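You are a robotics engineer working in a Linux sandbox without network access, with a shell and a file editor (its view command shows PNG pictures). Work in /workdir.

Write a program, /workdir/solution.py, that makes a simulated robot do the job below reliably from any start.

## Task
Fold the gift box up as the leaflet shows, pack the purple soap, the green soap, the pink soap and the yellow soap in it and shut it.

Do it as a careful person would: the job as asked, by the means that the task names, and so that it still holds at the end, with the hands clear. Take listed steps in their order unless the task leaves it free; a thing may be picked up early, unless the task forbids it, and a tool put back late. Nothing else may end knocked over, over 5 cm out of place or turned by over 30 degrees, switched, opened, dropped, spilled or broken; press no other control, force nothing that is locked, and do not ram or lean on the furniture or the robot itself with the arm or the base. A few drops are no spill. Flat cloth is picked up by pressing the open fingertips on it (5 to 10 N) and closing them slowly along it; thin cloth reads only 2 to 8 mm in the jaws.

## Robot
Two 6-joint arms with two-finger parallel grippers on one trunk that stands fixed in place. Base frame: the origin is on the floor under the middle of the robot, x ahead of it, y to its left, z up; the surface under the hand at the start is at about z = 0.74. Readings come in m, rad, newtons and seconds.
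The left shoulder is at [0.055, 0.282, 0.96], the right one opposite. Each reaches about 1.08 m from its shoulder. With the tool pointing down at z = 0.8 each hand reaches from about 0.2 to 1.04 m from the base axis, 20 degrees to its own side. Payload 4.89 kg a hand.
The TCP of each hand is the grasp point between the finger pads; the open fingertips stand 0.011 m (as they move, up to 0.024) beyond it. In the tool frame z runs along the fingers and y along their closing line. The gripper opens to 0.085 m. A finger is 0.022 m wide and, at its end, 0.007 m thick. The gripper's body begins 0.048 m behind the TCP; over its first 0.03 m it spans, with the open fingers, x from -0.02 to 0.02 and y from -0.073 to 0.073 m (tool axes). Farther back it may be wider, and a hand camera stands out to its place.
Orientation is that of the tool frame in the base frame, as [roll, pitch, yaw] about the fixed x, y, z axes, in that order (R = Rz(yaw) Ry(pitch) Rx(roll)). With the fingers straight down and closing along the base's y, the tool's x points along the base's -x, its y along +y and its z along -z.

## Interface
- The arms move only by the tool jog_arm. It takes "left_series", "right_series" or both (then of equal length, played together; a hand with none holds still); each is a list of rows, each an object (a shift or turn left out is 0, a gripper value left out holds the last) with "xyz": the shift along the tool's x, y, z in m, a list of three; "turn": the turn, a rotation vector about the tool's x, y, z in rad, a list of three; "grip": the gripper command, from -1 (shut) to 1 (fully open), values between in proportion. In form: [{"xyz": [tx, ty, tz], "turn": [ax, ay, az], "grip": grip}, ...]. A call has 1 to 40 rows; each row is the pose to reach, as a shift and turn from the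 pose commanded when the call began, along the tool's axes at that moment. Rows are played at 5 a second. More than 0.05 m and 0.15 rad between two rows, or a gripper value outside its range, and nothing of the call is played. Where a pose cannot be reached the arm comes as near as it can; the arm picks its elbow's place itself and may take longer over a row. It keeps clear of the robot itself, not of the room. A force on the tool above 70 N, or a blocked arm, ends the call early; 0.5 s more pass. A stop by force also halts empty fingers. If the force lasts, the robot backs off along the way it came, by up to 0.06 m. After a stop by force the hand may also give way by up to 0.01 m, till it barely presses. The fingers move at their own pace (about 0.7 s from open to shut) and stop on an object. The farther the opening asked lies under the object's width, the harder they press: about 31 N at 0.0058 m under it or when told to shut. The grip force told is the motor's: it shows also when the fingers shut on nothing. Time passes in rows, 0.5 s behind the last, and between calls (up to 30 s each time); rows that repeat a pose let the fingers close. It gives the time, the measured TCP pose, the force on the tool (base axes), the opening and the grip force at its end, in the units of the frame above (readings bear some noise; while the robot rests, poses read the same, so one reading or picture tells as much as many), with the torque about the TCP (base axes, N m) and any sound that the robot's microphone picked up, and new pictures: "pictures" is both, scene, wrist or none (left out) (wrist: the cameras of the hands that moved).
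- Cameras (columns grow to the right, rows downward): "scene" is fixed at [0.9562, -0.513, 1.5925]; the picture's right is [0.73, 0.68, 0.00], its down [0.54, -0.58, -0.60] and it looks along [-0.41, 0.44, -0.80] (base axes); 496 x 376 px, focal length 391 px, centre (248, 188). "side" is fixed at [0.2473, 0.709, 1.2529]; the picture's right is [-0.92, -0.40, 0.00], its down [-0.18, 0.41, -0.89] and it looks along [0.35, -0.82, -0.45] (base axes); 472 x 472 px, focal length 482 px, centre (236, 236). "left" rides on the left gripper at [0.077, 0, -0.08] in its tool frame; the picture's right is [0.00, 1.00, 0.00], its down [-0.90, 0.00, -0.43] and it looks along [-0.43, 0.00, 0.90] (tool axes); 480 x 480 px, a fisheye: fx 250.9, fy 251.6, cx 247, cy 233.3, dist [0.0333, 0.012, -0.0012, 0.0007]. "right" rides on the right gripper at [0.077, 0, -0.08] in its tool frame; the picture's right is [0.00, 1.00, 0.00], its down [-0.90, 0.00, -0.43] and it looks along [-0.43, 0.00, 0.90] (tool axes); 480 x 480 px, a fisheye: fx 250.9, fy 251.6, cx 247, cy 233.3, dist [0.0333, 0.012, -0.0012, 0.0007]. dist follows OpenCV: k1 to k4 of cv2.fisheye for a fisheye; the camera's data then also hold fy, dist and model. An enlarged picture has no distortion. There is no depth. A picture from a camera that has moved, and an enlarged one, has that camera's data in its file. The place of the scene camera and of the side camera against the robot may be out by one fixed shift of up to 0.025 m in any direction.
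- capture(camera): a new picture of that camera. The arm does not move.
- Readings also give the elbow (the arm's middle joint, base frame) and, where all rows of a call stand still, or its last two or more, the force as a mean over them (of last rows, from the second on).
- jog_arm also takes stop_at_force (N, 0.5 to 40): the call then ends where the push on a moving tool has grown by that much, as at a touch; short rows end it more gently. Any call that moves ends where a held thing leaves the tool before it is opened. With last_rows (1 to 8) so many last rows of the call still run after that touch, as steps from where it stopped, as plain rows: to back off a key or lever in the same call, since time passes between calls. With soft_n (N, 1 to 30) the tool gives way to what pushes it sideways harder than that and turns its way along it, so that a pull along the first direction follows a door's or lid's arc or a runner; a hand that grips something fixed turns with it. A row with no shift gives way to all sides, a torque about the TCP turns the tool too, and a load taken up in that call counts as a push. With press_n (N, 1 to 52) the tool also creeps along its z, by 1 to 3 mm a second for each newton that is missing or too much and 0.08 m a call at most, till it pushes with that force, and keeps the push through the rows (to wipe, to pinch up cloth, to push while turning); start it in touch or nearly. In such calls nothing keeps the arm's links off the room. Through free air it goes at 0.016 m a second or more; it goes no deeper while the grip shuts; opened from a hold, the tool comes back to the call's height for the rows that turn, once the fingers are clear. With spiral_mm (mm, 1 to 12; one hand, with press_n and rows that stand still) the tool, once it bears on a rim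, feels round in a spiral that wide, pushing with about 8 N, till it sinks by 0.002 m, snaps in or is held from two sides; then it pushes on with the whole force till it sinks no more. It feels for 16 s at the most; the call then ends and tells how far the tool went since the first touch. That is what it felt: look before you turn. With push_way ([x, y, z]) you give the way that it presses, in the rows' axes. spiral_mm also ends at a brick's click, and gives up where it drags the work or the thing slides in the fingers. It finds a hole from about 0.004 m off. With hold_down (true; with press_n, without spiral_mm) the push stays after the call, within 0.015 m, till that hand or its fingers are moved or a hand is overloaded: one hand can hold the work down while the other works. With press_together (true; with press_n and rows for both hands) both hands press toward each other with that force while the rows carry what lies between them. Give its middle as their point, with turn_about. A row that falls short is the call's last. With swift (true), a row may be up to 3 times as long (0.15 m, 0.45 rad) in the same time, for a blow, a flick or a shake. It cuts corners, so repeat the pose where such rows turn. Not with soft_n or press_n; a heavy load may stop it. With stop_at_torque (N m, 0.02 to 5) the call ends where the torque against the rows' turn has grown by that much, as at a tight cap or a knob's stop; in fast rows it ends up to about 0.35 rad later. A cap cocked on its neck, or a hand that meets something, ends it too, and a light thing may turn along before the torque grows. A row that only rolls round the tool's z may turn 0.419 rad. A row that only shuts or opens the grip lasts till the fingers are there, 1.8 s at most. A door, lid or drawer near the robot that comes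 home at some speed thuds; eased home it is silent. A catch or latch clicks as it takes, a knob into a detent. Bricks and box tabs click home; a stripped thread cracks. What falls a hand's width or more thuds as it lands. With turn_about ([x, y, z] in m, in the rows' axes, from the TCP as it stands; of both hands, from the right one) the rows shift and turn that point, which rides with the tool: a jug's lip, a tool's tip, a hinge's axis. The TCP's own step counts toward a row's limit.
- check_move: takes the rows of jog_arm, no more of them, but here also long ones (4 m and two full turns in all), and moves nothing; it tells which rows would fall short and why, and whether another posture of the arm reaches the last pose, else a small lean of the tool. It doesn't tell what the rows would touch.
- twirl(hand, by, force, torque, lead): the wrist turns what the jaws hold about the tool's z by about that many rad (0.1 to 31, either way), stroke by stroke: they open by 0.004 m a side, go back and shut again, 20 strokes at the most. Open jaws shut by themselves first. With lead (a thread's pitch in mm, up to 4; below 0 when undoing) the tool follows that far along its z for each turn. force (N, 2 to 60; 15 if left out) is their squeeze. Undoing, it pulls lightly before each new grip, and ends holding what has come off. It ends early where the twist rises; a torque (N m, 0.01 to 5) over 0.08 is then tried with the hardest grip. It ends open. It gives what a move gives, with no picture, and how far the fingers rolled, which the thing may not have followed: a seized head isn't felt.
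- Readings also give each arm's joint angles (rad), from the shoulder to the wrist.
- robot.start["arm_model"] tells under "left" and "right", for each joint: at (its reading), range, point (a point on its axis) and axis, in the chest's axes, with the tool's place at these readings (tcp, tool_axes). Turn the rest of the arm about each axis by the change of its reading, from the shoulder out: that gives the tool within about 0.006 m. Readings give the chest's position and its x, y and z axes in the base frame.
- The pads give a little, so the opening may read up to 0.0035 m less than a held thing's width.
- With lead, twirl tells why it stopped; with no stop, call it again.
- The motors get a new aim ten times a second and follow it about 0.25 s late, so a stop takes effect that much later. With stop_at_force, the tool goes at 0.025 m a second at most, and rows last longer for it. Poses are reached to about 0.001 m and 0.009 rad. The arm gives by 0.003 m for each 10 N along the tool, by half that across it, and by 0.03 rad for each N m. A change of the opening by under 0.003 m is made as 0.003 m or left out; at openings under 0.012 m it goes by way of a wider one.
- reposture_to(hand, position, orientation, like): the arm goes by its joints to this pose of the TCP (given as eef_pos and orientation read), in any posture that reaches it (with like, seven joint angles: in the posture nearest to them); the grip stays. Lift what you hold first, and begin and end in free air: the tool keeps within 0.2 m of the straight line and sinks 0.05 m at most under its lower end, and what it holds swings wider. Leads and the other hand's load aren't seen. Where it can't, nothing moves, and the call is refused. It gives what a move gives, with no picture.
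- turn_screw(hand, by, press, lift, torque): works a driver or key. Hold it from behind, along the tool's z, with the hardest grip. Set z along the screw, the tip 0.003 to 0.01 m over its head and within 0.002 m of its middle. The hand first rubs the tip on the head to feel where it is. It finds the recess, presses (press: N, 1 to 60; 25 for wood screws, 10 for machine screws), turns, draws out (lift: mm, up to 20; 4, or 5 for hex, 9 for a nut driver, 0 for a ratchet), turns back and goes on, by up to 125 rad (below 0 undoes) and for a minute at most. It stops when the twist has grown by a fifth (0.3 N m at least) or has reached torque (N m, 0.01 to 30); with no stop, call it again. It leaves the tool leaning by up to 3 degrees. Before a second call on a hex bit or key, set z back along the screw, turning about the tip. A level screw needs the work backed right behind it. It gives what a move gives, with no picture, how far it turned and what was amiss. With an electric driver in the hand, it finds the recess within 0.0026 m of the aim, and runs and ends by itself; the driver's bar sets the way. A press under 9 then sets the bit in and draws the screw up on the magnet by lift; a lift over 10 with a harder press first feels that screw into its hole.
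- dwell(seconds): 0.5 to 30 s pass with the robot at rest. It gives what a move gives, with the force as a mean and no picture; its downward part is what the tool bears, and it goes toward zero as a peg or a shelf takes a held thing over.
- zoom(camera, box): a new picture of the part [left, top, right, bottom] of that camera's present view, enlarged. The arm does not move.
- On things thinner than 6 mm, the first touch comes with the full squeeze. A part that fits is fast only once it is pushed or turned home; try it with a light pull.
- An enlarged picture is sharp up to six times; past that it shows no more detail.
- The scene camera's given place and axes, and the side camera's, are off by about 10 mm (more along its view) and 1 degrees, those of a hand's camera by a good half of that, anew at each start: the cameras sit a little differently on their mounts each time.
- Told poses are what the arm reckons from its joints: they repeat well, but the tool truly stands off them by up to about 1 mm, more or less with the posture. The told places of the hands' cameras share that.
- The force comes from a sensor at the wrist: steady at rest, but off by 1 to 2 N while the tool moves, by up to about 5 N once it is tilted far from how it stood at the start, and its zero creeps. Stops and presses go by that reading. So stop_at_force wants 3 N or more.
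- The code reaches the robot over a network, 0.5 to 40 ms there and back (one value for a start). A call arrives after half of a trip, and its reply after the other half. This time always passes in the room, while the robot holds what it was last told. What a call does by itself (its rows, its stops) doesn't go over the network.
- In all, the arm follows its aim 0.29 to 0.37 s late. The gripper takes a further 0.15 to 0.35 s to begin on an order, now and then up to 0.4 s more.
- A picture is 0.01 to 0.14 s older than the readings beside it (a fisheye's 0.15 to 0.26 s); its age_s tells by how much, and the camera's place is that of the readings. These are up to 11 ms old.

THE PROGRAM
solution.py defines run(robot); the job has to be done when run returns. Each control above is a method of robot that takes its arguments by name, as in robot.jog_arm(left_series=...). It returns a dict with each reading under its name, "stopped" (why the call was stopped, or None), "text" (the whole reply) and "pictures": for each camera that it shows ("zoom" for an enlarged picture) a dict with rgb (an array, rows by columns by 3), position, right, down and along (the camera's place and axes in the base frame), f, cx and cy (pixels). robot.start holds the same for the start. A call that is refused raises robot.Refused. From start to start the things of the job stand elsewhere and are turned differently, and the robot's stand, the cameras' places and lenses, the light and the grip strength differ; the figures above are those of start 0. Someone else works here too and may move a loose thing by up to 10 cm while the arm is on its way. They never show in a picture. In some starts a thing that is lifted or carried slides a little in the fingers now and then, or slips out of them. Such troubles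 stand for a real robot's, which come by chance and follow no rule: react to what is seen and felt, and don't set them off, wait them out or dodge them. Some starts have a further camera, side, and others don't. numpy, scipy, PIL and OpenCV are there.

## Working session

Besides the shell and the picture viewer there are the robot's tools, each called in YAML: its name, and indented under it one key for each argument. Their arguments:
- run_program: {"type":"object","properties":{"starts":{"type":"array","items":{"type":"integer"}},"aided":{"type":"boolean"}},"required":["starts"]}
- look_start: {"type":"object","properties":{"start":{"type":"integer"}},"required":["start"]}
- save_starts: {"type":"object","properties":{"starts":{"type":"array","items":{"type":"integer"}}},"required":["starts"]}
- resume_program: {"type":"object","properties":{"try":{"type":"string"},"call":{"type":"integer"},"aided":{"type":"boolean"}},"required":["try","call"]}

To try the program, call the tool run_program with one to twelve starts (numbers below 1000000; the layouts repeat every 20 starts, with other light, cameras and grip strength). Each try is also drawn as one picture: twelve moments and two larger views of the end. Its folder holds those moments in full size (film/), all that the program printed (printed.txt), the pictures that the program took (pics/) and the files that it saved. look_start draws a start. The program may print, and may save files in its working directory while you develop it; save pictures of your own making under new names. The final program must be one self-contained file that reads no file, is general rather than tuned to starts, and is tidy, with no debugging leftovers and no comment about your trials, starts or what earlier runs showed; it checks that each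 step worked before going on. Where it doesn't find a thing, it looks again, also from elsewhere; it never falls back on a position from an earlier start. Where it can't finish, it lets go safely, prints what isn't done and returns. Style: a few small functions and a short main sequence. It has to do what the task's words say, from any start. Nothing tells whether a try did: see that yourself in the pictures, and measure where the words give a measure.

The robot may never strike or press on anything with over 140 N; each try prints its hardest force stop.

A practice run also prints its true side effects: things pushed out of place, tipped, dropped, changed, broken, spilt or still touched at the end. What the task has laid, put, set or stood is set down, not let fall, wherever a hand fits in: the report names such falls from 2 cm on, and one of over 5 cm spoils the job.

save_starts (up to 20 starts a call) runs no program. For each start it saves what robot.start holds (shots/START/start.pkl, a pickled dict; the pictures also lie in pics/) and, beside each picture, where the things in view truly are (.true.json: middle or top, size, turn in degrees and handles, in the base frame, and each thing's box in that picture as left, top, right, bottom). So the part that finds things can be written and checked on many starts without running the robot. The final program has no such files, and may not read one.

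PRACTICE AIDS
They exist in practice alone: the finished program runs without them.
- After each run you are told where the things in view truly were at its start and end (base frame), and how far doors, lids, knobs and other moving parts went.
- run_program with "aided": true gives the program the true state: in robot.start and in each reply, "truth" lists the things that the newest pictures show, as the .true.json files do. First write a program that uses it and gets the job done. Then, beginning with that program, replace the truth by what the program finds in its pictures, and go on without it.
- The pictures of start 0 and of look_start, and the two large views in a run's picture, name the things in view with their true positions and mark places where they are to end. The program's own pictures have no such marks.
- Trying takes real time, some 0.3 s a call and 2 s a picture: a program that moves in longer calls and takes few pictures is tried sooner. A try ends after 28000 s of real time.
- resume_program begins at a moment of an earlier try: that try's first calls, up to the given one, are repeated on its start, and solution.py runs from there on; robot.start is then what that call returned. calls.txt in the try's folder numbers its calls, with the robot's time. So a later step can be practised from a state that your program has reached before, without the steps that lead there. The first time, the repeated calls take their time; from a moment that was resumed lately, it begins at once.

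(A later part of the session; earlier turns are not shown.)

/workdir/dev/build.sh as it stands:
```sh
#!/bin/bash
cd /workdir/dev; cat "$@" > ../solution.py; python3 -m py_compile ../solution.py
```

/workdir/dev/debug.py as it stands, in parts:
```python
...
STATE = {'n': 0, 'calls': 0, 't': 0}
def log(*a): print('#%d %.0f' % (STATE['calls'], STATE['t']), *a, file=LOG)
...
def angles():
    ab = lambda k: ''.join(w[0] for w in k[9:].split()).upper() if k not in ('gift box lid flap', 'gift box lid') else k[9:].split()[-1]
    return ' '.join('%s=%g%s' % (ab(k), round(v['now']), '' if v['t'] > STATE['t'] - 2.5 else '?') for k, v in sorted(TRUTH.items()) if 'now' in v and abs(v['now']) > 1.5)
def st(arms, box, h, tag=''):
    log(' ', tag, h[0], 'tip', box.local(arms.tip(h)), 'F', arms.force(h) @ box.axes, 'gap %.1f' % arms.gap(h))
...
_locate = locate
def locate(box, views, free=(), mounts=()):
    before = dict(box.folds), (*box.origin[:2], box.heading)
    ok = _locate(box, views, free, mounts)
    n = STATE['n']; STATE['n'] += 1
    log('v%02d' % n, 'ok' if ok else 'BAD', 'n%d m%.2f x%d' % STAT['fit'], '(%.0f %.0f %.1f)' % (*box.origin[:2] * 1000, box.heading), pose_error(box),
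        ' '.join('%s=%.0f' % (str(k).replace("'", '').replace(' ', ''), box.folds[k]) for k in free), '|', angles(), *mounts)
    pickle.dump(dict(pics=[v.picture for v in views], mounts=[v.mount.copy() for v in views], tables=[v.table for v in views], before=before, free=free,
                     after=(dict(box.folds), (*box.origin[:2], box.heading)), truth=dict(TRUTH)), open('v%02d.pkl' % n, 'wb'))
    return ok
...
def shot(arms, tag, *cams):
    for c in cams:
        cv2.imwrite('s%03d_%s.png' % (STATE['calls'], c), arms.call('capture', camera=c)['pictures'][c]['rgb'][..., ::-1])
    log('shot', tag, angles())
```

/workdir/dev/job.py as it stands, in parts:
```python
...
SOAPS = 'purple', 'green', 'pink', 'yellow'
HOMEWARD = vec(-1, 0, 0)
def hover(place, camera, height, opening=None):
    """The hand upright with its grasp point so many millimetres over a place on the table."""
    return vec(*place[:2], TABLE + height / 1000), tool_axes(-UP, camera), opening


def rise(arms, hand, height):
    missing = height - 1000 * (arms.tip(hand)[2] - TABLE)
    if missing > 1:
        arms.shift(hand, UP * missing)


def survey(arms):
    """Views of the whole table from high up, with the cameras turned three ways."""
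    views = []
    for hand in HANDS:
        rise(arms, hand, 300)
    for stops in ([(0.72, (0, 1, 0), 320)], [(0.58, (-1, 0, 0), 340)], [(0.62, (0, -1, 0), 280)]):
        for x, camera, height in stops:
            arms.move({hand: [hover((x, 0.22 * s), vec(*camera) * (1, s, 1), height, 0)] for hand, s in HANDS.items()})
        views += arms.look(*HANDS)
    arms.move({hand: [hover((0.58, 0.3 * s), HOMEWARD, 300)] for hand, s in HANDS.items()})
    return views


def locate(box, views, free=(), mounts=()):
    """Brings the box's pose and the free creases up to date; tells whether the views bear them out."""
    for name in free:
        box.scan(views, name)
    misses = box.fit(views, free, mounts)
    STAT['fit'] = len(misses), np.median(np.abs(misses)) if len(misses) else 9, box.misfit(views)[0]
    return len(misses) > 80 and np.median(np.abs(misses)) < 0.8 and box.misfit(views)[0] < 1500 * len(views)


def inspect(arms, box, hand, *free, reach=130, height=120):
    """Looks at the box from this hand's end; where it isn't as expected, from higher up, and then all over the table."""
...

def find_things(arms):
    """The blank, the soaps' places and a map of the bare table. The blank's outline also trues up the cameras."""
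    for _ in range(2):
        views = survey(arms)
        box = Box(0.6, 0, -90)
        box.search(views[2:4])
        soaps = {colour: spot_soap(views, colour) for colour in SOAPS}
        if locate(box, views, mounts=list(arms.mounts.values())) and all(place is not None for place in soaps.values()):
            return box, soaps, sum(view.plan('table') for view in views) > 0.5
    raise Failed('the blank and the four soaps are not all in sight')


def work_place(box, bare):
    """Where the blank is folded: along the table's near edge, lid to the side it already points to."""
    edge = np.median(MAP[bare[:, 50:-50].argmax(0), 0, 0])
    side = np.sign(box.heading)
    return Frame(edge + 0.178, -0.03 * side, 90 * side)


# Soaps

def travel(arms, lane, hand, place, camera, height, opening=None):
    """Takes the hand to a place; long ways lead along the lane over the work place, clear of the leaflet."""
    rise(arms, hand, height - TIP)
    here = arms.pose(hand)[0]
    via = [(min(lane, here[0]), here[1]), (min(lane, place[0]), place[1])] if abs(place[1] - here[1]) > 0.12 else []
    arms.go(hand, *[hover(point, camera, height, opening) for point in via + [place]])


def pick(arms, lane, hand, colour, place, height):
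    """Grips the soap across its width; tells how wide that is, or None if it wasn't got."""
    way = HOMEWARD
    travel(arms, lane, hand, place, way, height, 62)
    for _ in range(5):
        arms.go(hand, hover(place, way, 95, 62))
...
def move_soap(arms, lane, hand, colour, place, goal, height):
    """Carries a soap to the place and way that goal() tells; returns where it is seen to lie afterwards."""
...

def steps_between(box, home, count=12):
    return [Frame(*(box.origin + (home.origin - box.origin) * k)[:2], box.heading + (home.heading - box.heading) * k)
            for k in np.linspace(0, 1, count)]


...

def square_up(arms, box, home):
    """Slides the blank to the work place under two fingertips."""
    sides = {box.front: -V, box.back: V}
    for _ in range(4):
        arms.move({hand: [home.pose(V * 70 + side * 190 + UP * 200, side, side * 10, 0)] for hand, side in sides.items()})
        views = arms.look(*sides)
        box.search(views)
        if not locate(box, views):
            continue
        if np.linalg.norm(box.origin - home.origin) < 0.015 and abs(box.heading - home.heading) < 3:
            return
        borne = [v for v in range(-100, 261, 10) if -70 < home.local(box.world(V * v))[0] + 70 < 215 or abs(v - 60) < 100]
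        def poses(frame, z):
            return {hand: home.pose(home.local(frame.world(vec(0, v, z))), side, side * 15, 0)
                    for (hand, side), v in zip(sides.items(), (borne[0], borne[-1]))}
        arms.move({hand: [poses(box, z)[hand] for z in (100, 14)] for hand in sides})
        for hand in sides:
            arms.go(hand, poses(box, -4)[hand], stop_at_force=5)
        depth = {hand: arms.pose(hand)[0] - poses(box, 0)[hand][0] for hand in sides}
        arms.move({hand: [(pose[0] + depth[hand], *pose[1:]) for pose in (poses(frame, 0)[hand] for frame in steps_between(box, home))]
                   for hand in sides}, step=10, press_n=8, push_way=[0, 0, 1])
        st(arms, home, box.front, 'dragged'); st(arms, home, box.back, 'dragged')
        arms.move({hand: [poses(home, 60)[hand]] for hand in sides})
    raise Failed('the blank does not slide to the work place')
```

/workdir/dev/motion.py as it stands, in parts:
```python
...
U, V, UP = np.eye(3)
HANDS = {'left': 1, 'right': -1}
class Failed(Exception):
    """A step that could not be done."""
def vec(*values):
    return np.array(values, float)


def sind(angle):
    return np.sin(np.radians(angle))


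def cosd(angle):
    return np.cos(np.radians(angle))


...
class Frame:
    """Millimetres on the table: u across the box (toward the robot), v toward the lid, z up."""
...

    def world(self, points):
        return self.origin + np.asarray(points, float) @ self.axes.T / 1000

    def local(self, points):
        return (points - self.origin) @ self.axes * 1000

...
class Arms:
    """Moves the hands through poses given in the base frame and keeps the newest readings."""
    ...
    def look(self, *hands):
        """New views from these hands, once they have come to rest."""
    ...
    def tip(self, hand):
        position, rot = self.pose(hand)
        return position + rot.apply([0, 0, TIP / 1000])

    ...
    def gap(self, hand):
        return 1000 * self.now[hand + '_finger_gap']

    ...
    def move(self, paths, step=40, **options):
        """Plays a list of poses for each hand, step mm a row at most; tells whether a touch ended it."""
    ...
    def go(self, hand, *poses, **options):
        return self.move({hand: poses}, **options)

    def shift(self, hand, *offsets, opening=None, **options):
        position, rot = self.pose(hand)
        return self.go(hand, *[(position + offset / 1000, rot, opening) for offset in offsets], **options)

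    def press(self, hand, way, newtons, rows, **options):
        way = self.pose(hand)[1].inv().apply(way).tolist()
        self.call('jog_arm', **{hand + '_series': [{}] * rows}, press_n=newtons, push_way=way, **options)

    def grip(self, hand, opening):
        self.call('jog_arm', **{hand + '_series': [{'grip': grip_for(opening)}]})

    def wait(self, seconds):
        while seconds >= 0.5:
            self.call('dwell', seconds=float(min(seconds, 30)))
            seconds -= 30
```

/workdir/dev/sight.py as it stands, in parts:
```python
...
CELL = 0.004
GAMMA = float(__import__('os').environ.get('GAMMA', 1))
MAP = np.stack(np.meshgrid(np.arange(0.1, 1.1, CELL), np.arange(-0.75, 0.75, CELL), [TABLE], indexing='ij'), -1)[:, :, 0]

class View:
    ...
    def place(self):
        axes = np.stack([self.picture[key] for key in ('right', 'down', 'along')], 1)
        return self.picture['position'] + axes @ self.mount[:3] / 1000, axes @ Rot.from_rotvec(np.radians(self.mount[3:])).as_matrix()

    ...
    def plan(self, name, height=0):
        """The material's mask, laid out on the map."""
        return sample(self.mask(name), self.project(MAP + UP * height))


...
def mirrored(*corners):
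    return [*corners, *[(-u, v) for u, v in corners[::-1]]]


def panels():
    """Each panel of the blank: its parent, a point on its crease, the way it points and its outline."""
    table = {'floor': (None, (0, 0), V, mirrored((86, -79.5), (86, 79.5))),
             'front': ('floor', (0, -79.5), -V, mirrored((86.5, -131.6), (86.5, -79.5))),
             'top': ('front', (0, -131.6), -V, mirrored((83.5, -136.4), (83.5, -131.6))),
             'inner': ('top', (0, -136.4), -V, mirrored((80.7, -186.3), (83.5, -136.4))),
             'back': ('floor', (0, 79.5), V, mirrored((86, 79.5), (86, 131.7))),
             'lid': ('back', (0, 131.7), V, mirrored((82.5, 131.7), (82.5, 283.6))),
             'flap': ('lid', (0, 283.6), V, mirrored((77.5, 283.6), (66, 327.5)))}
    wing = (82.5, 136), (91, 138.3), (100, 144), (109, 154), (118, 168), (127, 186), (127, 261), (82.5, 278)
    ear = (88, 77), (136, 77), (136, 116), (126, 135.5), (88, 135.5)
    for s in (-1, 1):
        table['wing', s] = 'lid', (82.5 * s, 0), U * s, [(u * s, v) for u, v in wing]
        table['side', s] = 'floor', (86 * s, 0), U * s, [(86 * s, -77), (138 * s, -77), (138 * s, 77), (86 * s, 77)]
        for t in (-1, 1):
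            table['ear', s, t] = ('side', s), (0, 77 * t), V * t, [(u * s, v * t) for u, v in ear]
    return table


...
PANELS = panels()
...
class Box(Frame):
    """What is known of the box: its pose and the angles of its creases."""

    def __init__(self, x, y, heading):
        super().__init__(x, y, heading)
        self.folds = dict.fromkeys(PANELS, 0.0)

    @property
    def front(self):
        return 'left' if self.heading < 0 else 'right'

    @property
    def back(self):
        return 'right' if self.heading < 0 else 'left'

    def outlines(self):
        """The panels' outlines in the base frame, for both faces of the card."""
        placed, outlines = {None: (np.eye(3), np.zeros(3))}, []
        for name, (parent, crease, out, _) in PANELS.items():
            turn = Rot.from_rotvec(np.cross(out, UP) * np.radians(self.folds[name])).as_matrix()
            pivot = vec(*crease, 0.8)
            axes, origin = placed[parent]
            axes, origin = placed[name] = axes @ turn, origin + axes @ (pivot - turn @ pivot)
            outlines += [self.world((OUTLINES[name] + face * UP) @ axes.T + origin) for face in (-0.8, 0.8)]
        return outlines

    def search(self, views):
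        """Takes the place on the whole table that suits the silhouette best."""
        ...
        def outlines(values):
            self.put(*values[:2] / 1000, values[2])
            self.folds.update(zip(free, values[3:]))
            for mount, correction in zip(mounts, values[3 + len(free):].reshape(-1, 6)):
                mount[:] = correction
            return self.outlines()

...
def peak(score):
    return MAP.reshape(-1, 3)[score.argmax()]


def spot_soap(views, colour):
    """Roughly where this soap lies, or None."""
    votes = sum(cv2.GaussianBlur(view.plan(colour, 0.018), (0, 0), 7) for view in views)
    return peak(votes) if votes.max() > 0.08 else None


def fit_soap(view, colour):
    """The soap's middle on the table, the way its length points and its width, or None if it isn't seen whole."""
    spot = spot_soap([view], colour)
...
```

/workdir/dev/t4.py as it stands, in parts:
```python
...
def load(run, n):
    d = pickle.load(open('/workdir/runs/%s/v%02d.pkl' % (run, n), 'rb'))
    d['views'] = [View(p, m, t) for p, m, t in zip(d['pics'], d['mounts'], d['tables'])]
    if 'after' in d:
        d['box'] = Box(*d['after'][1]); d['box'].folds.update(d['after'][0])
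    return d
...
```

```bash
cd /workdir/dev && python3 - <<'E'
s=open('sight.py').read()
s=s.replace("\nGAMMA = float(__import__('os').environ.get('GAMMA', 1))","").replace("GAMMA","2.2")
s=s.replace("mirrored((80.7, -186.3), (83.5, -136.4))","mirrored((30, -186.1), (31, -188), (63, -188), (64, -186.1), (80.7, -186.1), (83.5, -136.4))")
s=s.replace("    ear = (88, 77), (136, 77), (136, 116), (126, 135.5), (88, 135.5)\n","")
s=s.replace("""        for t in (-1, 1):
            table['ear', s, t] = ('side', s), (0, 77 * t), V * t, [(u * s, v * t) for u, v in ear]""","""        for t, tip in ((-1, 136.2), (1, 134.5)):
            ear = (88, 77), (136.5, 77), (136.5, tip - 19), (126.5, tip), (88, tip)
            table['ear', s, t] = ('side', s), (0, 77 * t), V * t, [(u * s, v * t) for u, v in ear]""")
s=s.replace('''def spot_soap(views, colour):
    """Roughly where this soap lies, or None."""
    votes = sum(cv2.GaussianBlur(view.plan(colour, 0.018), (0, 0), 7) for view in views)
    return peak(votes) if votes.max() > 0.08 else None
''','''def spot_soap(views, colour):
    """Roughly where this soap lies, or None. Each view counts most for what lies under its camera."""
    def steepness(view):
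        rays = view.place()[0] - MAP
        return rays[..., 2] / np.linalg.norm(rays, axis=2)
    votes = sum(cv2.GaussianBlur(view.plan(colour, 0.018) * steepness(view) ** 3, (0, 0), 7) for view in views)
    return peak(votes) if votes.max() > 0.025 else None
''')
open('sight.py','w').write(s)
j=open('job.py').read()
a=j.index('def survey(arms)'); b=j.index('def locate(')
j=j[:a]+'''def survey(arms):
    """Views of the whole table from high up, with the cameras turned three ways."""
    views = []
    for hand in HANDS:
        rise(arms, hand, 300)
    for x, camera, height in ((0.72, vec(0, 1, 0), 320), (0.58, HOMEWARD, 340), (0.62, vec(0, -1, 0), 280)):
        arms.move({hand: [hover((x, 0.22 * s), camera * (1, s, 1), height, 0)] for hand, s in HANDS.items()})
        views += arms.look(*HANDS)
    arms.move({hand: [hover((0.58, 0.25 * s), HOMEWARD, 300)] for hand, s in HANDS.items()})
    return views


def skim(arms, home):
    """Views from low over the work place."""
    views = []
    for height, turned, lean in ((200, 0, 0), (70, 0, 0), (70, 1, 25)):
        arms.move({hand: [home.pose(V * 50 + side * 150 + UP * height, side if turned else U, side * lean, 0)]
                   for hand, side in ((home.front, -V), (home.back, V))})
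        views += arms.look(*HANDS) if height < 100 else []
    return views


'''+j[b:]
a=j.index('def find_things'); b=j.index('# Soaps')
j=j[:a]+'''def work_place(box, bare):
    """Where the blank is folded: along the table's near edge, its lid to the side it already points to."""
    edge = np.median(MAP[bare[:, 50:-50].argmax(0), 0, 0])
    side = np.sign(box.heading)
    return Frame(edge + 0.178, -0.03 * side, 90 * side)


def find_things(arms):
    """The blank, its work place, the soaps and a map of the bare table. The blank's outline also trues up the cameras."""
    for _ in range(3):
        views = survey(arms)
        box = Box(0.6, 0, -90)
        box.search(views[2:4])
        soaps = {colour: spot_soap(views, colour) for colour in SOAPS}
        bare = sum(view.plan('table') for view in views) > 0.5
        home = work_place(box, bare)
        if all(place is not None for place in soaps.values()) and locate(box, views + skim(arms, home), mounts=arms.mounts.values()):
            return box, home, soaps, bare
    raise Failed('the blank and the four soaps are not all in sight')


'''+j[b:]
j=j.replace('''def steps_between(box, home, count=12):
    return [Frame(*(box.origin + (home.origin - box.origin) * k)[:2], box.heading + (home.heading - box.heading) * k)
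            for k in np.linspace(0, 1, count)]''','''def steps_between(box, home, share=1.0):
    return [Frame(*(box.origin + (home.origin - box.origin) * k)[:2], box.heading + (home.heading - box.heading) * k)
            for k in np.linspace(0, share, 12)]''')
a=j.index('def square_up')
j=j[:a]+'''def square_up(arms, box, home):
    """Slides the blank to the work place under two fingertips, which slip on it a little."""
    sides = {home.front: -V, home.back: V}
    for _ in range(10):
        arms.move({hand: [home.pose(V * 70 + side * 190 + UP * 170, side, side * 10, 0)] for hand, side in sides.items()})
        views = arms.look(*sides)
        box.search(views)
        if not locate(box, views):
            continue
        if np.all(np.abs(home.local(box.origin)) < (8, 20, 1)) and abs(box.heading - home.heading) < 2.5:
            return
        borne = [v for v in range(-100, 261, 10) if -140 < home.local(box.world(V * v))[0] < 145 or abs(v - 60) < 100]

        def pose(hand, frame, z):
            point = home.local(frame.world(vec(0, borne[-1 if hand == home.back else 0], z)))
            return home.pose(point, sides[hand], sides[hand] * 15, 0)
        arms.move({hand: [pose(hand, box, 100), pose(hand, box, 14)] for hand in sides})
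        for hand in sides:
            arms.go(hand, pose(hand, box, -4), stop_at_force=5)
        way = steps_between(box, home, 1 if abs(box.heading - home.heading) > 15 else 1.2)
        arms.move({hand: [pose(hand, frame, box.local(arms.tip(hand))[2]) for frame in way] for hand in sides}, step=10, press_n=8)
        arms.move({hand: [pose(hand, way[-1], 60)] for hand in sides})
    raise Failed('the blank does not slide to the work place')


# Folding

def ray(angle):
    """The direction this far up from the way to the lid."""
    return vec(0, cosd(angle), sind(angle))


def corner_at(box, point, side, roll=20):
    """The hand leaning to its side, with the lowest corner of its fingertips at point."""
    return box.pose(point + 11 * (UP * sind(roll) - side * cosd(roll)), side, side * roll, 0)


def open_at(box, point, camera, lean, opening):
    """The hand with the middle between its fingertips at point; opened fingers are shorter."""
    position, rot, _ = box.pose(point, camera, lean)
    shorter = 0.89 * (54.8 - np.sqrt(55 ** 2 - (opening / 2 - 5) ** 2))
    return position + rot.apply([0, 0, shorter / 1000]), rot, opening


def stand_by(arms, box, hand, reach=250):
    side = V if hand == box.back else -V
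    rise(arms, hand, 110)
    arms.go(hand, box.pose(side * reach + UP * max(130, box.local(arms.tip(hand))[2]), side, side * 20, 0))


def hold_down(arms, box, hand, u, v, lean=30):
    """Pins the card to the table with the shut fingertips, the hand leaning to its own end."""
    side = V if hand == box.back else -V
    def at(z):
        return box.pose(vec(u, v, z), side, side * lean, 0)
    rise(arms, hand, 110)
    arms.go(hand, at(130), at(16))
    if not arms.go(hand, at(-4), stop_at_force=4):
        raise Failed('the table was not felt under the card')
    arms.press(hand, -UP, 25, 6, hold_down=True)
    st(arms, box, hand, 'hold')


def lift_edge(arms, box, hand, hinge, out, length, side):
    """Presses the back of a finger against the edge of a flat panel and drags it up by friction."""
    start = hinge + out * (length + 10)
    arms.go(hand, corner_at(box, start + UP * 100, side), corner_at(box, start + UP * 6, side))
    arms.go(hand, corner_at(box, start - UP * 5, side), step=2, stop_at_force=3)
    way, push = -box.axes @ out, 7.5
    for _ in range(4):
        arms.shift(hand, way * push, way * push, way * push, step=2)
        force = -arms.force(hand) @ way
        if force > 5:
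            break
        push = min(4, (8 - force) * 0.6)
    st(arms, box, hand, 'edge')
    def arc(angle):
        radius = length - min(1, angle / 15)
        return box.axes @ (out * (radius * cosd(angle) - length) + UP * radius * sind(angle))
    arms.shift(hand, *[arc(angle) for angle in np.linspace(0, 58, 15)[1:]], step=8)
    arms.go(hand, corner_at(box, hinge + out * (length + 20) + UP * length * sind(58), side))


def finger_at(angle, length):
    """Where the shut fingertips stand (reach from the crease, height) to bear on a panel at this angle."""
    if angle <= 90:
        return length * cosd(angle) + 13.3, max(2, length * sind(angle) - 19)
    radius = length - 14
    corner = (12.5, 7) if angle < 132 else (6.3, 0)
    return radius * cosd(angle) + 0.8 * sind(angle) + corner[0], 0.8 + radius * sind(angle) - 0.8 * cosd(angle) - corner[1]


def fold_over(arms, box, hand, hinge, out, length, side, start, top, seconds):
    """Sweeps a raised panel over to the top angle, holds it there and lets it spring back."""
    def at(reach, z):
        return corner_at(box, hinge + out * reach + UP * z, side)
    sweep = [at(*finger_at(angle, length)) for angle in np.linspace(start, top, 2 + int((top - start) / 8))]
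    arms.go(hand, at(length + 20, 100), at(length + 20, finger_at(start, length)[1]))
    arms.go(hand, *sweep, step=12)
    st(arms, box, hand, 'over %.0f' % top)
    arms.wait(seconds)
    arms.go(hand, *[at(*finger_at(angle, length)) for angle in np.linspace(top, 90, 5)], at(45, length - 10), at(45, 95), step=15)


def fold_panel(arms, box, hand, name, length, along, least, top, seconds, reach):
    """Folds a flat panel until it rests at the least angle or more; card springs back by a third."""
    _, crease, out, _ = PANELS[name]
    hinge, side = vec(*crease, 0) + along, V if out[0] else U
    for _ in range(7):
        angle = box.folds[name]
        if angle >= least:
            return
        if angle < 13:
            lift_edge(arms, box, hand, hinge, out, length, side)
        else:
            top = min(170, top + (least + 3 - angle) / 0.65) if angle > least - 20 else top
            fold_over(arms, box, hand, hinge, out, length, side, max(18, angle - 10), top, seconds)
        inspect(arms, box, hand, name, reach=reach)
    raise Failed(f'the {name} panel does not stay up')


def fold_sides(arms, box):
    stand_by(arms, box, box.back)
    hold_down(arms, box, box.front, 0, -15)
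    inspect(arms, box, box.back)
    for s in (-1, 1):
        fold_panel(arms, box, box.back, ('side', s), 52, V * 25, 80, 145, 15, 130)


def pinch_side(arms, box, hand, s, side):
    """Takes a side wall from above, which keeps it upright and the box in place."""
    def at(u, z):
        return box.pose(vec(u * s, 0, z) + side * 35, side, side * 30, 45)
    rise(arms, hand, 100)
    arms.go(hand, at(90, 110), at(90, 25))
    arms.go(hand, at(86, 25))
    arms.grip(hand, 0)
    st(arms, box, hand, 'pinch')
    if arms.gap(hand) < 0.8:
        raise Failed('the side wall was missed')


def fold_ear(arms, box, hand, s, t, top):
    hinge = vec(86 * s, 77 * t, 14)
    def at(angle, z=0):
        along, normal = vec(-s * sind(angle), t * cosd(angle), 0), vec(s * cosd(angle), t * sind(angle), 0)
        half = max(11 * abs(normal[1]) + 6.3 * abs(normal[0]), 7 * abs(normal[1]) + 12.5 * abs(normal[0]))
        return box.pose(hinge + 38 * along + (half + 0.8) * normal + UP * z, V * t, opening=0)
    arms.go(hand, at(-35, 90), at(-35))
    arms.go(hand, *[at(angle) for angle in np.linspace(-20, top, 16)], step=12)
    st(arms, box, hand, 'ear')
    arms.wait(5)
    arms.go(hand, *[at(angle) for angle in np.linspace(top, 60, 8)], at(60, 90), step=20)


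def fold_ears(arms, box):
    for t, holder, worker in ((1, box.front, box.back), (-1, box.back, box.front)):
        stand_by(arms, box, worker, 160)
        for s in (t, -t):
            for attempt in range(4):
                if box.folds['ear', s, t] > 55:
                    break
                if attempt == 3:
                    raise Failed('an ear does not stay folded in')
                pinch_side(arms, box, holder, s, -V * t)
                inspect(arms, box, worker, ('side', s))
                fold_ear(arms, box, worker, s, t, 152)
                arms.grip(holder, 40)
                rise(arms, holder, 100)
                box.folds['ear', s, t] = 88
                inspect(arms, box, worker, ('side', s), ('ear', s, t))


def raise_front_wall(arms, box):
    """Takes the raised inner wall between the fingers and swings the front wall up with it."""
    hand = box.front
    def holding(wall, inner, depth, opening):
        top = vec(0, -79.5, 0.8) + 52.1 * ray(180 - wall) + 4.8 * ray(180 - (wall + inner) / 2)
        return box.pose(top + depth * ray(180 - inner), U, V * (inner - 90), opening)
    slope = box.folds['inner'] + 6
    arms.go(hand, holding(0, slope, 110, 45), holding(0, slope, 27, 45))
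    arms.grip(hand, 0)
    st(arms, box, hand, 'pinch')
    arms.go(hand, *[holding(70 * k, slope + (115 - slope) * k, 27, 0) for k in np.linspace(0, 1, 10)], step=10)
    st(arms, box, hand, 'raised')
    arms.grip(hand, 45)
    arms.go(hand, holding(60, 105, 75, 45))


def roll_inner_wall(arms, box):
    """Sweeps the front wall upright, straddles it and rolls the inner wall down inside."""
    hand = box.front
    arms.go(hand, *[box.pose(vec(0, -170, z), U, opening=0) for z in (125, 62)])
    arms.go(hand, *[box.pose(vec(0, v, z), U, opening=0) for v, z in ((-115, 62), (-90, 63), (-75, 62), (-63, 57))], step=10)
    arms.grip(hand, 36)
    for v, z, tilt, opening in ((-73, 59, 0, 48), (-74, 49, 25, 48), (-69, 47, 25, 28), (-67, 38, 10, 28),
                                (-67, 25, 0, 28), (-73, 25, 0, 16), (-77, 25, 0, 7)):
        arms.go(hand, *[open_at(box, vec(0, v, z), U, -V * tilt, opening)] * 3, step=5)
        st(arms, box, hand, 'roll')
    shot(arms, 'rolled', box.back)


def click_tabs(arms, box):
    """Pinches the double wall while the other hand presses on its top, until the tabs are heard."""
    def top(z):
        return box.pose(vec(-50, -77, z), V, -U * 5, 0)
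    arms.grip(box.front, 12)
    arms.go(box.front, open_at(box, vec(35, -76.5, 25), U, U * 25, 12), step=8)
    rise(arms, box.back, 110)
    arms.go(box.back, top(110), top(68))
    arms.go(box.back, top(45), step=3, stop_at_force=5)
    st(arms, box, box.back, 'top')
    for newtons in (25, 32, 40, 48):
        if not arms.clicks:
            arms.press(box.back, -UP, newtons, 8, hold_down=True)
            arms.grip(box.front, 0)
            st(arms, box, box.front, 'pinch %d' % newtons); st(arms, box, box.back)
            arms.grip(box.front, 13)
    shot(arms, 'clicked', box.back)
    arms.shift(box.back, UP * 60)
    arms.grip(box.front, 30)
    stand_by(arms, box, box.back)


def fold_front(arms, box):
    stand_by(arms, box, box.front, 200)
    hold_down(arms, box, box.back, 0, 25)
    inspect(arms, box, box.front)
    fold_panel(arms, box, box.front, 'inner', 49.7, -V * 2, 48, 120, 1, 130)
    raise_front_wall(arms, box)
    box.folds['front'] = 34
    inspect(arms, box, box.front, 'front', 'inner', reach=150, height=135)
    roll_inner_wall(arms, box)
    click_tabs(arms, box)
    box.folds.update({name: 90 for name in PANELS if name in ('front', 'top', 'inner') or name[0] in ('side', 'ear')})
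    inspect(arms, box, box.front, 'front')
    if not arms.clicks or box.folds['front'] < 82:
        raise Failed('the tabs of the front wall did not click home')


def fold_lid_panels(arms, box):
    stand_by(arms, box, box.back, 300)
    hold_down(arms, box, box.front, 0, 160, 20)
    inspect(arms, box, box.back, reach=290)
    for s in (1, -1):
        fold_panel(arms, box, box.back, ('wing', s), 44.5, V * 228, 88, 163, 10, 290)
    fold_panel(arms, box, box.back, 'flap', 44, 0, 42, 104, 0.5, 290)


def raise_back_wall(arms, box):
    """Swings the lid up by a wing, which creases the back wall; its weight brings it down again most of the way."""
    def wing(angle, away, opening):
        position, rot, _ = open_at(box, vec(82.5, 215, 22) + away * ray(45), V, V * 45, opening)
        turn = Rot.from_rotvec(np.cross(box.axes @ V, UP) * np.radians(angle))
        crease = box.world(vec(0, 79.5, 0.8))
        return crease + turn.apply(position - crease), turn * rot, opening
    hold_down(arms, box, box.front, -35, -10, 28)
    inspect(arms, box, box.back, reach=290)
    arms.go(box.back, wing(0, 110, 30), wing(0, 0, 30))
    arms.grip(box.back, 0)
    st(arms, box, box.back, 'wing')
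    arms.go(box.back, *[wing(angle, 0, 0) for angle in np.linspace(0, 89, 16)], step=15)
    st(arms, box, box.back, 'raised')
    arms.wait(5)
    arms.go(box.back, *[wing(angle, 0, 0) for angle in np.linspace(89, 35, 8)], step=20)
    arms.grip(box.back, 30)
    arms.go(box.back, wing(35, 80, 30))
    stand_by(arms, box, box.back, 380)
    box.folds['back'] = 28
    inspect(arms, box, box.front, 'back', reach=60, height=150)
    if box.folds['back'] < 12:
        raise Failed('the back wall does not stay up')


# Packing and shutting

SLOTS = {1: [vec(36, -26, 0), vec(-36, -26, 0)], -1: [vec(36, 31, 0), vec(-36, 31, 0)]}


def pack(arms, box, soaps):
    for colour, slot in zip(SOAPS, (vec(36, -26, 0), vec(-36, -26, 0), vec(36, 31, 0), vec(-36, 31, 0))):
        for attempt in range(6):
            u, v, _ = box.local(soaps[colour])
            if abs(u) < 58 and abs(v) < 50:
                break
            if attempt == 5:
                raise Failed(f'the {colour} soap is not in the box')
            hand = 'left' if soaps[colour][1] > box.origin[1] else 'right'
            other = box.front if hand == box.back else box.back
            rise(arms, other, 230)
            stand_by(arms, box, other, 400 if other == box.back else 280)
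            height = 250 if hand == box.back else 115
            soaps[colour] = move_soap(arms, box.origin[0], hand, colour, soaps[colour], lambda: (box.world(slot), box.axes @ U), height)
            log('packed', colour, box.local(soaps[colour]), angles())


def shut(arms, box):
    front, back = box.front, box.back
    def behind(wall, lid, lean, reach=100):
        normal = ray(wall + lid - 90)
        point = vec(0, 79.5, 0.8) + 52.2 * ray(wall) + reach * ray(wall + lid)
        return box.pose(point + (0.8 + 11 * abs(normal @ ray(-lean))) * normal, V, V * lean, 0)
    def on_flap(lid, flap, reach=24):
        point = vec(0, 79.5, 53) + 151.9 * ray(90 + lid) + reach * ray(90 + lid + flap) + 0.8 * ray(lid + flap)
        return box.pose(point - 11 * ray(22), -V, -V * 22, 0)
    def backstop(v, z):
        return corner_at(box, vec(0, v + 19, z - 11), V, 30)
    def top(z):
        return box.pose(vec(0, -55, z), -V, -V * 10, 0)
    rise(arms, back, 230)
    stand_by(arms, box, back, 380)
    inspect(arms, box, front, 'back', reach=60, height=150)
    arms.go(front, box.pose(vec(0, -170, 170), -V, -V * 22, 0))
    arms.go(back, box.pose(vec(0, 350, 200), V, V * 30, 0), box.pose(vec(0, 340, 30), V, V * 40, 0), behind(14, 0, 40, 118))
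    arms.go(back, *[behind(wall, 0, 45, 118 - (wall - 14) * 18 / 76) for wall in np.linspace(14, 90, 7)],
            *[behind(90, lid, 45) for lid in np.linspace(0, 62, 6)], step=15)
    st(arms, box, back, 'swung'); shot(arms, 'swung', front)
    arms.go(front, on_flap(62, 0, 50), *[on_flap(62, flap) for flap in (20, 45, 72)], step=10)
    arms.go(back, box.pose(vec(0, 40, 150), V, V * 40, 0), backstop(115, 110), backstop(110, 42), step=25)
    arms.go(back, backstop(80.5, 42), step=6)
    st(arms, box, back, 'backstop'); shot(arms, 'backstop', front)
    arms.go(front, *[on_flap(*stage) for stage in ((63, 90), (64, 105), (68, 105), (72, 105), (75, 105), (78, 104))], step=4)
    st(arms, box, front, 'tucked'); shot(arms, 'tucked', front)
    arms.shift(front, box.axes @ vec(0, -20, 3), box.axes @ vec(0, -20, 60), step=8)
    arms.go(front, top(115), top(56.5), step=10)
    st(arms, box, front, 'top')
    arms.wait(10)
    arms.shift(front, UP * 100, step=10)
    arms.shift(back, box.axes @ vec(0, 25, 0), box.axes @ vec(0, 25, 100), step=10)
    stand_by(arms, box, back)
    arms.wait(5)
    box.folds.update(back=90, lid=90, flap=90)
    inspect(arms, box, front, 'lid')
    shot(arms, 'end', 'scene')
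'''
open('job.py','w').write(j)
m=open('motion.py').read()
m=m.replace('''    def world(self, points):''','''    @property
    def front(self):
        """The hand at the front wall's end."""
        return 'left' if self.heading < 0 else 'right'

    @property
    def back(self):
        """The hand at the lid's end."""
        return 'right' if self.heading < 0 else 'left'

    def world(self, points):''')
open('motion.py','w').write(m)
s=open('sight.py').read()
a=s.index("    @property"); b=s.index("    def outlines(self)")
open('sight.py','w').write(s[:a]+s[b:])
E
cat > m2.py <<'E'


def run(robot):
    arms = Arms(robot)
    try:
        box, home, soaps, bare = find_things(arms)
        for step, args in ((clear_work_place, (home, soaps, bare)), (square_up, (home,)), (fold_sides, ()), (fold_ears, ()), (fold_front, ()),
                           (fold_lid_panels, ()), (raise_back_wall, ()), (pack, (soaps,)), (shut, ())):
            log('=====', step.__name__)
            pickle.dump((arms.mounts, arms.table_hues, arms.clicks, dict(box.folds), (*box.origin[:2], box.heading), (*home.origin[:2], home.heading), soaps, STATE['calls']), open(step.__name__ + '.pkl', 'wb'))
            step(arms, box, *args)
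    except Failed as error:
        log('FAILED', error)
        shot(arms, 'failed', 'scene', 'left', 'right')
E
./build.sh motion.py sight.py job.py debug.py m2.py; python3 - <<'E'
from t4 import *
d = load('032_start15', 9); print(fit_soap(d['views'][0], 'yellow'))
E
```

```text
(array([ 0.56, -0.48,  0.74]), array([ 1.  , -0.02,  0.  ]), 42)
```

run_program:
  starts: [4,13,7]
  aided: true

```text
start 4: the program ran to its end; ended at 376 s after 185 calls; force stops 0; side effects: gift box is still touched; picture: runs/033_start4/film.png
truly, at the start (base frame, m): gift box middle [0.643, -0.042, 0.741], turned -142.0 degrees; soap middle [0.857, 0.291, 0.75], turned -169.0 degrees; gift box inside top [0.644, -0.043, 0.742], turned -142.0 degrees; soap middle [0.728, 0.287, 0.75], turned -118.0 degrees; soap middle [0.779, -0.384, 0.75], turned 108.0 degrees; soap middle [0.885, -0.234, 0.752], turned -137.0 degrees; gift box left front ear middle [0.665, 0.111, 0.741], turned to 0.0 degrees (shut 90.0, open 0.0); gift box right side middle [0.555, -0.111, 0.741], turned to -0.0 degrees (shut 90.0, open 0.0); gift box right back ear middle [0.62, -0.193, 0.741], turned to 0.0 degrees (shut 90.0, open 0.0); gift box inner wall middle [0.543, 0.085, 0.741], turned to -0.0 degrees (shut 90.0, open 0.0); gift box wall top middle [0.56, 0.064, 0.741], turned to -0.0 degrees (shut 90.0, open 0.0); gift box right front ear middle [0.489, -0.027, 0.741], turned to -0.0 degrees (shut 90.0, open 0.0); gift box front wall middle [0.578, 0.041, 0.741], turned to -0.0 degrees (shut 90.0, open 0.0); gift box right lid wing middle [0.693, -0.272, 0.741], turned to 0.0 degrees (shut 90.0, open 0.0); gift box back wall middle [0.709, -0.125, 0.741], turned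 to 0.0 degrees (shut 90.0, open 0.0); gift box left side middle [0.731, 0.028, 0.741], turned to 0.0 degrees (shut 90.0, open 0.0)
truly, at the end (base frame, m): gift box middle [0.642, 0.028, 0.741], turned -178.0 degrees; soap middle [0.857, 0.291, 0.75], turned -169.0 degrees; gift box inside top [0.642, 0.027, 0.742], turned -178.0 degrees; soap middle [0.653, 0.314, 0.75], turned -179.0 degrees; soap middle [0.759, -0.481, 0.75], turned 180.0 degrees; soap middle [0.657, -0.474, 0.75], turned -180.0 degrees; gift box front wall middle [0.639, 0.134, 0.741], turned to -0.0 degrees (shut 90.0, open 0.0); gift box right side middle [0.56, 0.026, 0.767], turned to 97.3 degrees (shut 90.0, open 0.0); gift box left side middle [0.731, 0.031, 0.767], turned to 83.9 degrees (shut 90.0, open 0.0); gift box wall top middle [0.638, 0.162, 0.741], turned to 0.2 degrees (shut 90.0, open 0.0); gift box left front ear middle [0.728, 0.138, 0.767], turned to -0.6 degrees (shut 90.0, open 0.0); gift box right front ear middle [0.536, 0.123, 0.769], turned to -43.5 degrees (shut 90.0, open 0.0); gift box back wall middle [0.646, -0.077, 0.741], turned to 0.0 degrees (shut 90.0, open 0.0); gift box inner wall middle [0.637, 0.19, 0.741], turned to -0.0 degrees (shut 90.0, open 0.0); gift box left back ear middle [0.735, -0.074, 0.767], turned to -0.6 degrees (shut 90.0, open 0.0); gift box lid middle [0.649, -0.179, 0.741], turned to -0.0 degrees (shut 90.0, open 0.0)
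truly, parts that move: gift box left front ear turns from 90 (shut) to 0 (open) degrees: 0 at the start, -6.7 to 0 on the way, -0.6 at the end; gift box right side turns from 90 (shut) to 0 (open) degrees: -0 at the start, -0 to 162.5 on the way, 97.3 at the end; gift box right back ear turns from 90 (shut) to 0 (open) degrees: 0 at the start, -77.2 to 0 on the way, -44.1 at the end; gift box inner wall turns from 90 (shut) to 0 (open) degrees: -0 at the start, -0 to -0 on the way, -0 at the end; gift box wall top turns from 90 (shut) to 0 (open) degrees: -0 at the start, -0 to 0.2 on the way, 0.2 at the end; gift box right front ear turns from 90 (shut) to 0 (open) degrees: -0 at the start, -76.5 to -0 on the way, -43.5 at the end; gift box front wall turns from 90 (shut) to 0 (open) degrees: -0 at the start, -0 to -0 on the way, -0 at the end; gift box right lid wing turns from 90 (shut) to 0 (open) degrees: 0 at the start, 0 to 0.1 on the way, 0.1 at the end

start 13: the program ran to its end; ended at 327 s after 198 calls; force stops 0; side effects: none; picture: runs/033_start13/film.png
truly, at the start (base frame, m): gift box middle [0.53, 0.02, 0.741], turned 54.0 degrees; soap middle [0.52, 0.468, 0.75], turned -168.0 degrees; gift box inside top [0.529, 0.021, 0.742], turned 54.0 degrees; soap middle [0.717, 0.227, 0.75], turned -18.0 degrees; soap middle [0.469, -0.269, 0.75], turned -96.0 degrees; soap middle [0.691, -0.404, 0.75], turned 127.0 degrees; gift box right back ear middle [0.51, 0.172, 0.741], turned to 0.0 degrees (shut 90.0, open 0.0); gift box right side middle [0.596, 0.111, 0.741], turned to -0.0 degrees (shut 90.0, open 0.0); gift box right lid wing middle [0.419, 0.228, 0.741], turned to 0.0 degrees (shut 90.0, open 0.0); gift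 box back wall middle [0.444, 0.082, 0.741], turned to -0.0 degrees (shut 90.0, open 0.0); gift box lid middle [0.362, 0.142, 0.741], turned to -0.0 degrees (shut 90.0, open 0.0); gift box right front ear middle [0.682, 0.048, 0.741], turned to -0.0 degrees (shut 90.0, open 0.0); gift box left front ear middle [0.551, -0.133, 0.741], turned to -0.0 degrees (shut 90.0, open 0.0); gift box front wall middle [0.616, -0.042, 0.741], turned to -0.0 degrees (shut 90.0, open 0.0); gift box left back ear middle [0.379, -0.009, 0.741], turned to 0.0 degrees (shut 90.0, open 0.0); gift box inner wall middle [0.661, -0.075, 0.741], turned to -0.0 degrees (shut 90.0, open 0.0)
truly, at the end (base frame, m): gift box middle [0.501, -0.03, 0.741], turned 0.0 degrees; soap middle [0.52, 0.468, 0.75], turned -168.0 degrees; gift box inside top [0.501, -0.029, 0.742], turned 0.0 degrees; soap middle [0.717, 0.227, 0.75], turned -18.0 degrees; soap middle [0.542, -0.322, 0.75], turned -180.0 degrees; soap middle [0.691, -0.404, 0.75], turned 127.0 degrees; gift box right side middle [0.59, -0.03, 0.767], turned to 83.6 degrees (shut 90.0, open 0.0); gift box right front ear middle [0.59, -0.136, 0.767], turned to -0.8 degrees (shut 90.0, open 0.0); gift box left back ear middle [0.44, 0.048, 0.769], turned to 87.9 degrees (shut 90.0, open 0.0); gift box right back ear middle [0.562, 0.047, 0.77], turned to 91.5 degrees (shut 90.0, open 0.0); gift box back wall middle [0.501, 0.076, 0.741], turned to -0.0 degrees (shut 90.0, open 0.0); gift box lid middle [0.5, 0.178, 0.741], turned to 0.0 degrees (shut 90.0, open 0.0); gift box front wall middle [0.501, -0.136, 0.741], turned to 0.0 degrees (shut 90.0, open 0.0); gift box wall top middle [0.501, -0.164, 0.741], turned to 0.2 degrees (shut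 90.0, open 0.0); gift box inner wall middle [0.501, -0.192, 0.741], turned to -0.0 degrees (shut 90.0, open 0.0); gift box right lid wing middle [0.603, 0.182, 0.741], turned to 0.1 degrees (shut 90.0, open 0.0)
truly, parts that move: gift box right back ear turns from 90 (shut) to 0 (open) degrees: 0 at the start, -4.5 to 153.8 on the way, 91.5 at the end; gift box right side turns from 90 (shut) to 0 (open) degrees: -0 at the start, -0 to 139.8 on the way, 83.6 at the end; gift box right lid wing turns from 90 (shut) to 0 (open) degrees: 0 at the start, 0 to 0.1 on the way, 0.1 at the end; gift box back wall turns from 90 (shut) to 0 (open) degrees: -0 at the start, -0 to -0 on the way, -0 at the end; gift box lid turns from 90 (shut) to 0 (open) degrees: -0 at the start, -0 to 0.1 on the way, 0 at the end; gift box right front ear turns from 90 (shut) to 0 (open) degrees: -0 at the start, -4.6 to -0 on the way, -0.8 at the end; gift box left front ear turns from 90 (shut) to 0 (open) degrees: -0 at the start, -10.7 to -0 on the way, -0.4 at the end; gift box front wall turns from 90 (shut) to 0 (open) degrees: -0 at the start, -0 to -0 on the way, 0 at the end

start 7: the program ran to its end; ended at 317 s after 192 calls; force stops 0; side effects: none; picture: runs/033_start7/film.png
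truly, at the start (base frame, m): gift box middle [0.776, 0.008, 0.741], turned 155.0 degrees; soap middle [0.853, 0.262, 0.75], turned -139.0 degrees; gift box inside top [0.775, 0.007, 0.742], turned 155.0 degrees; soap middle [0.703, 0.307, 0.75], turned 33.0 degrees; soap middle [0.923, -0.217, 0.75], turned 11.0 degrees; soap middle [0.66, -0.393, 0.75], turned -118.0 degrees; gift box lid flap middle [0.646, -0.268, 0.741], turned to 0.0 degrees (shut 90.0, open 0.0); gift box left lid wing middle [0.779, -0.227, 0.741], turned to 0.0 degrees (shut 90.0, open 0.0); gift box lid middle [0.687, -0.18, 0.741], turned to 0.0 degrees (shut 90.0, open 0.0); gift box right front ear middle [0.72, 0.152, 0.741], turned to -0.0 degrees (shut 90.0, open 0.0); gift box right lid wing middle [0.593, -0.139, 0.741], turned to 0.0 degrees (shut 90.0, open 0.0); gift box left back ear middle [0.832, -0.134, 0.741], turned to 0.0 degrees (shut 90.0, open 0.0); gift box right side middle [0.674, 0.056, 0.741], turned to -0.0 degrees (shut 90.0, open 0.0); gift box back wall middle [0.731, -0.087, 0.741], turned to -0.0 degrees (shut 90.0, open 0.0); gift box right back ear middle [0.63, -0.039, 0.741], turned to 0.0 degrees (shut 90.0, open 0.0); gift box wall top middle [0.832, 0.13, 0.741], turned to -0.0 degrees (shut 90.0, open 0.0)
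truly, at the end (base frame, m): gift box middle [0.694, 0.029, 0.741], turned 179.0 degrees; soap middle [0.797, 0.311, 0.75], turned 180.0 degrees; gift box inside top [0.694, 0.028, 0.742], turned 179.0 degrees; soap middle [0.637, 0.327, 0.75], turned 0.0 degrees; soap middle [0.923, -0.217, 0.75], turned 11.0 degrees; soap middle [0.734, -0.442, 0.75], turned -180.0 degrees; gift box right side middle [0.605, 0.031, 0.767], turned to 84.6 degrees (shut 90.0, open 0.0); gift box right front ear middle [0.608, 0.138, 0.767], turned to -0.5 degrees (shut 90.0, open 0.0); gift box right back ear middle [0.631, -0.046, 0.769], turned to 91.3 degrees (shut 90.0, open 0.0); gift box back wall middle [0.692, -0.076, 0.741], turned to -0.0 degrees (shut 90.0, open 0.0); gift box left back ear middle [0.781, -0.078, 0.767], turned to -0.7 degrees (shut 90.0, open 0.0); gift box lid middle [0.689, -0.178, 0.741], turned to 0.0 degrees (shut 90.0, open 0.0); gift box front wall middle [0.696, 0.135, 0.741], turned to 0.0 degrees (shut 90.0, open 0.0); gift box wall top middle [0.697, 0.163, 0.741], turned to 0.1 degrees (shut 90.0, open 0.0); gift box inner wall middle [0.698, 0.191, 0.741], turned to -0.0 degrees (shut 90.0, open 0.0); gift box left lid wing middle [0.792, -0.184, 0.741], turned to 0.1 degrees (shut 90.0, open 0.0)
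truly, parts that move: gift box lid flap turns from 90 (shut) to 0 (open) degrees: 0 at the start, 0 to 0 on the way, 0 at the end; gift box left lid wing turns from 90 (shut) to 0 (open) degrees: 0 at the start, 0 to 0.1 on the way, 0.1 at the end; gift box lid turns from 90 (shut) to 0 (open) degrees: 0 at the start, 0 to 0 on the way, 0 at the end; gift box right front ear turns from 90 (shut) to 0 (open) degrees: -0 at the start, -7.5 to -0 on the way, -0.5 at the end; gift box right lid wing turns from 90 (shut) to 0 (open) degrees: 0 at the start, 0 to 0 on the way, 0 at the end; gift box left back ear turns from 90 (shut) to 0 (open) degrees: 0 at the start, -7.4 to 0 on the way, -0.7 at the end; gift box right side turns from 90 (shut) to 0 (open) degrees: -0 at the start, -0 to 141.4 on the way, 84.6 at the end; gift box back wall turns from 90 (shut) to 0 (open) degrees: -0 at the start, -0 to -0 on the way, -0 at the end
```

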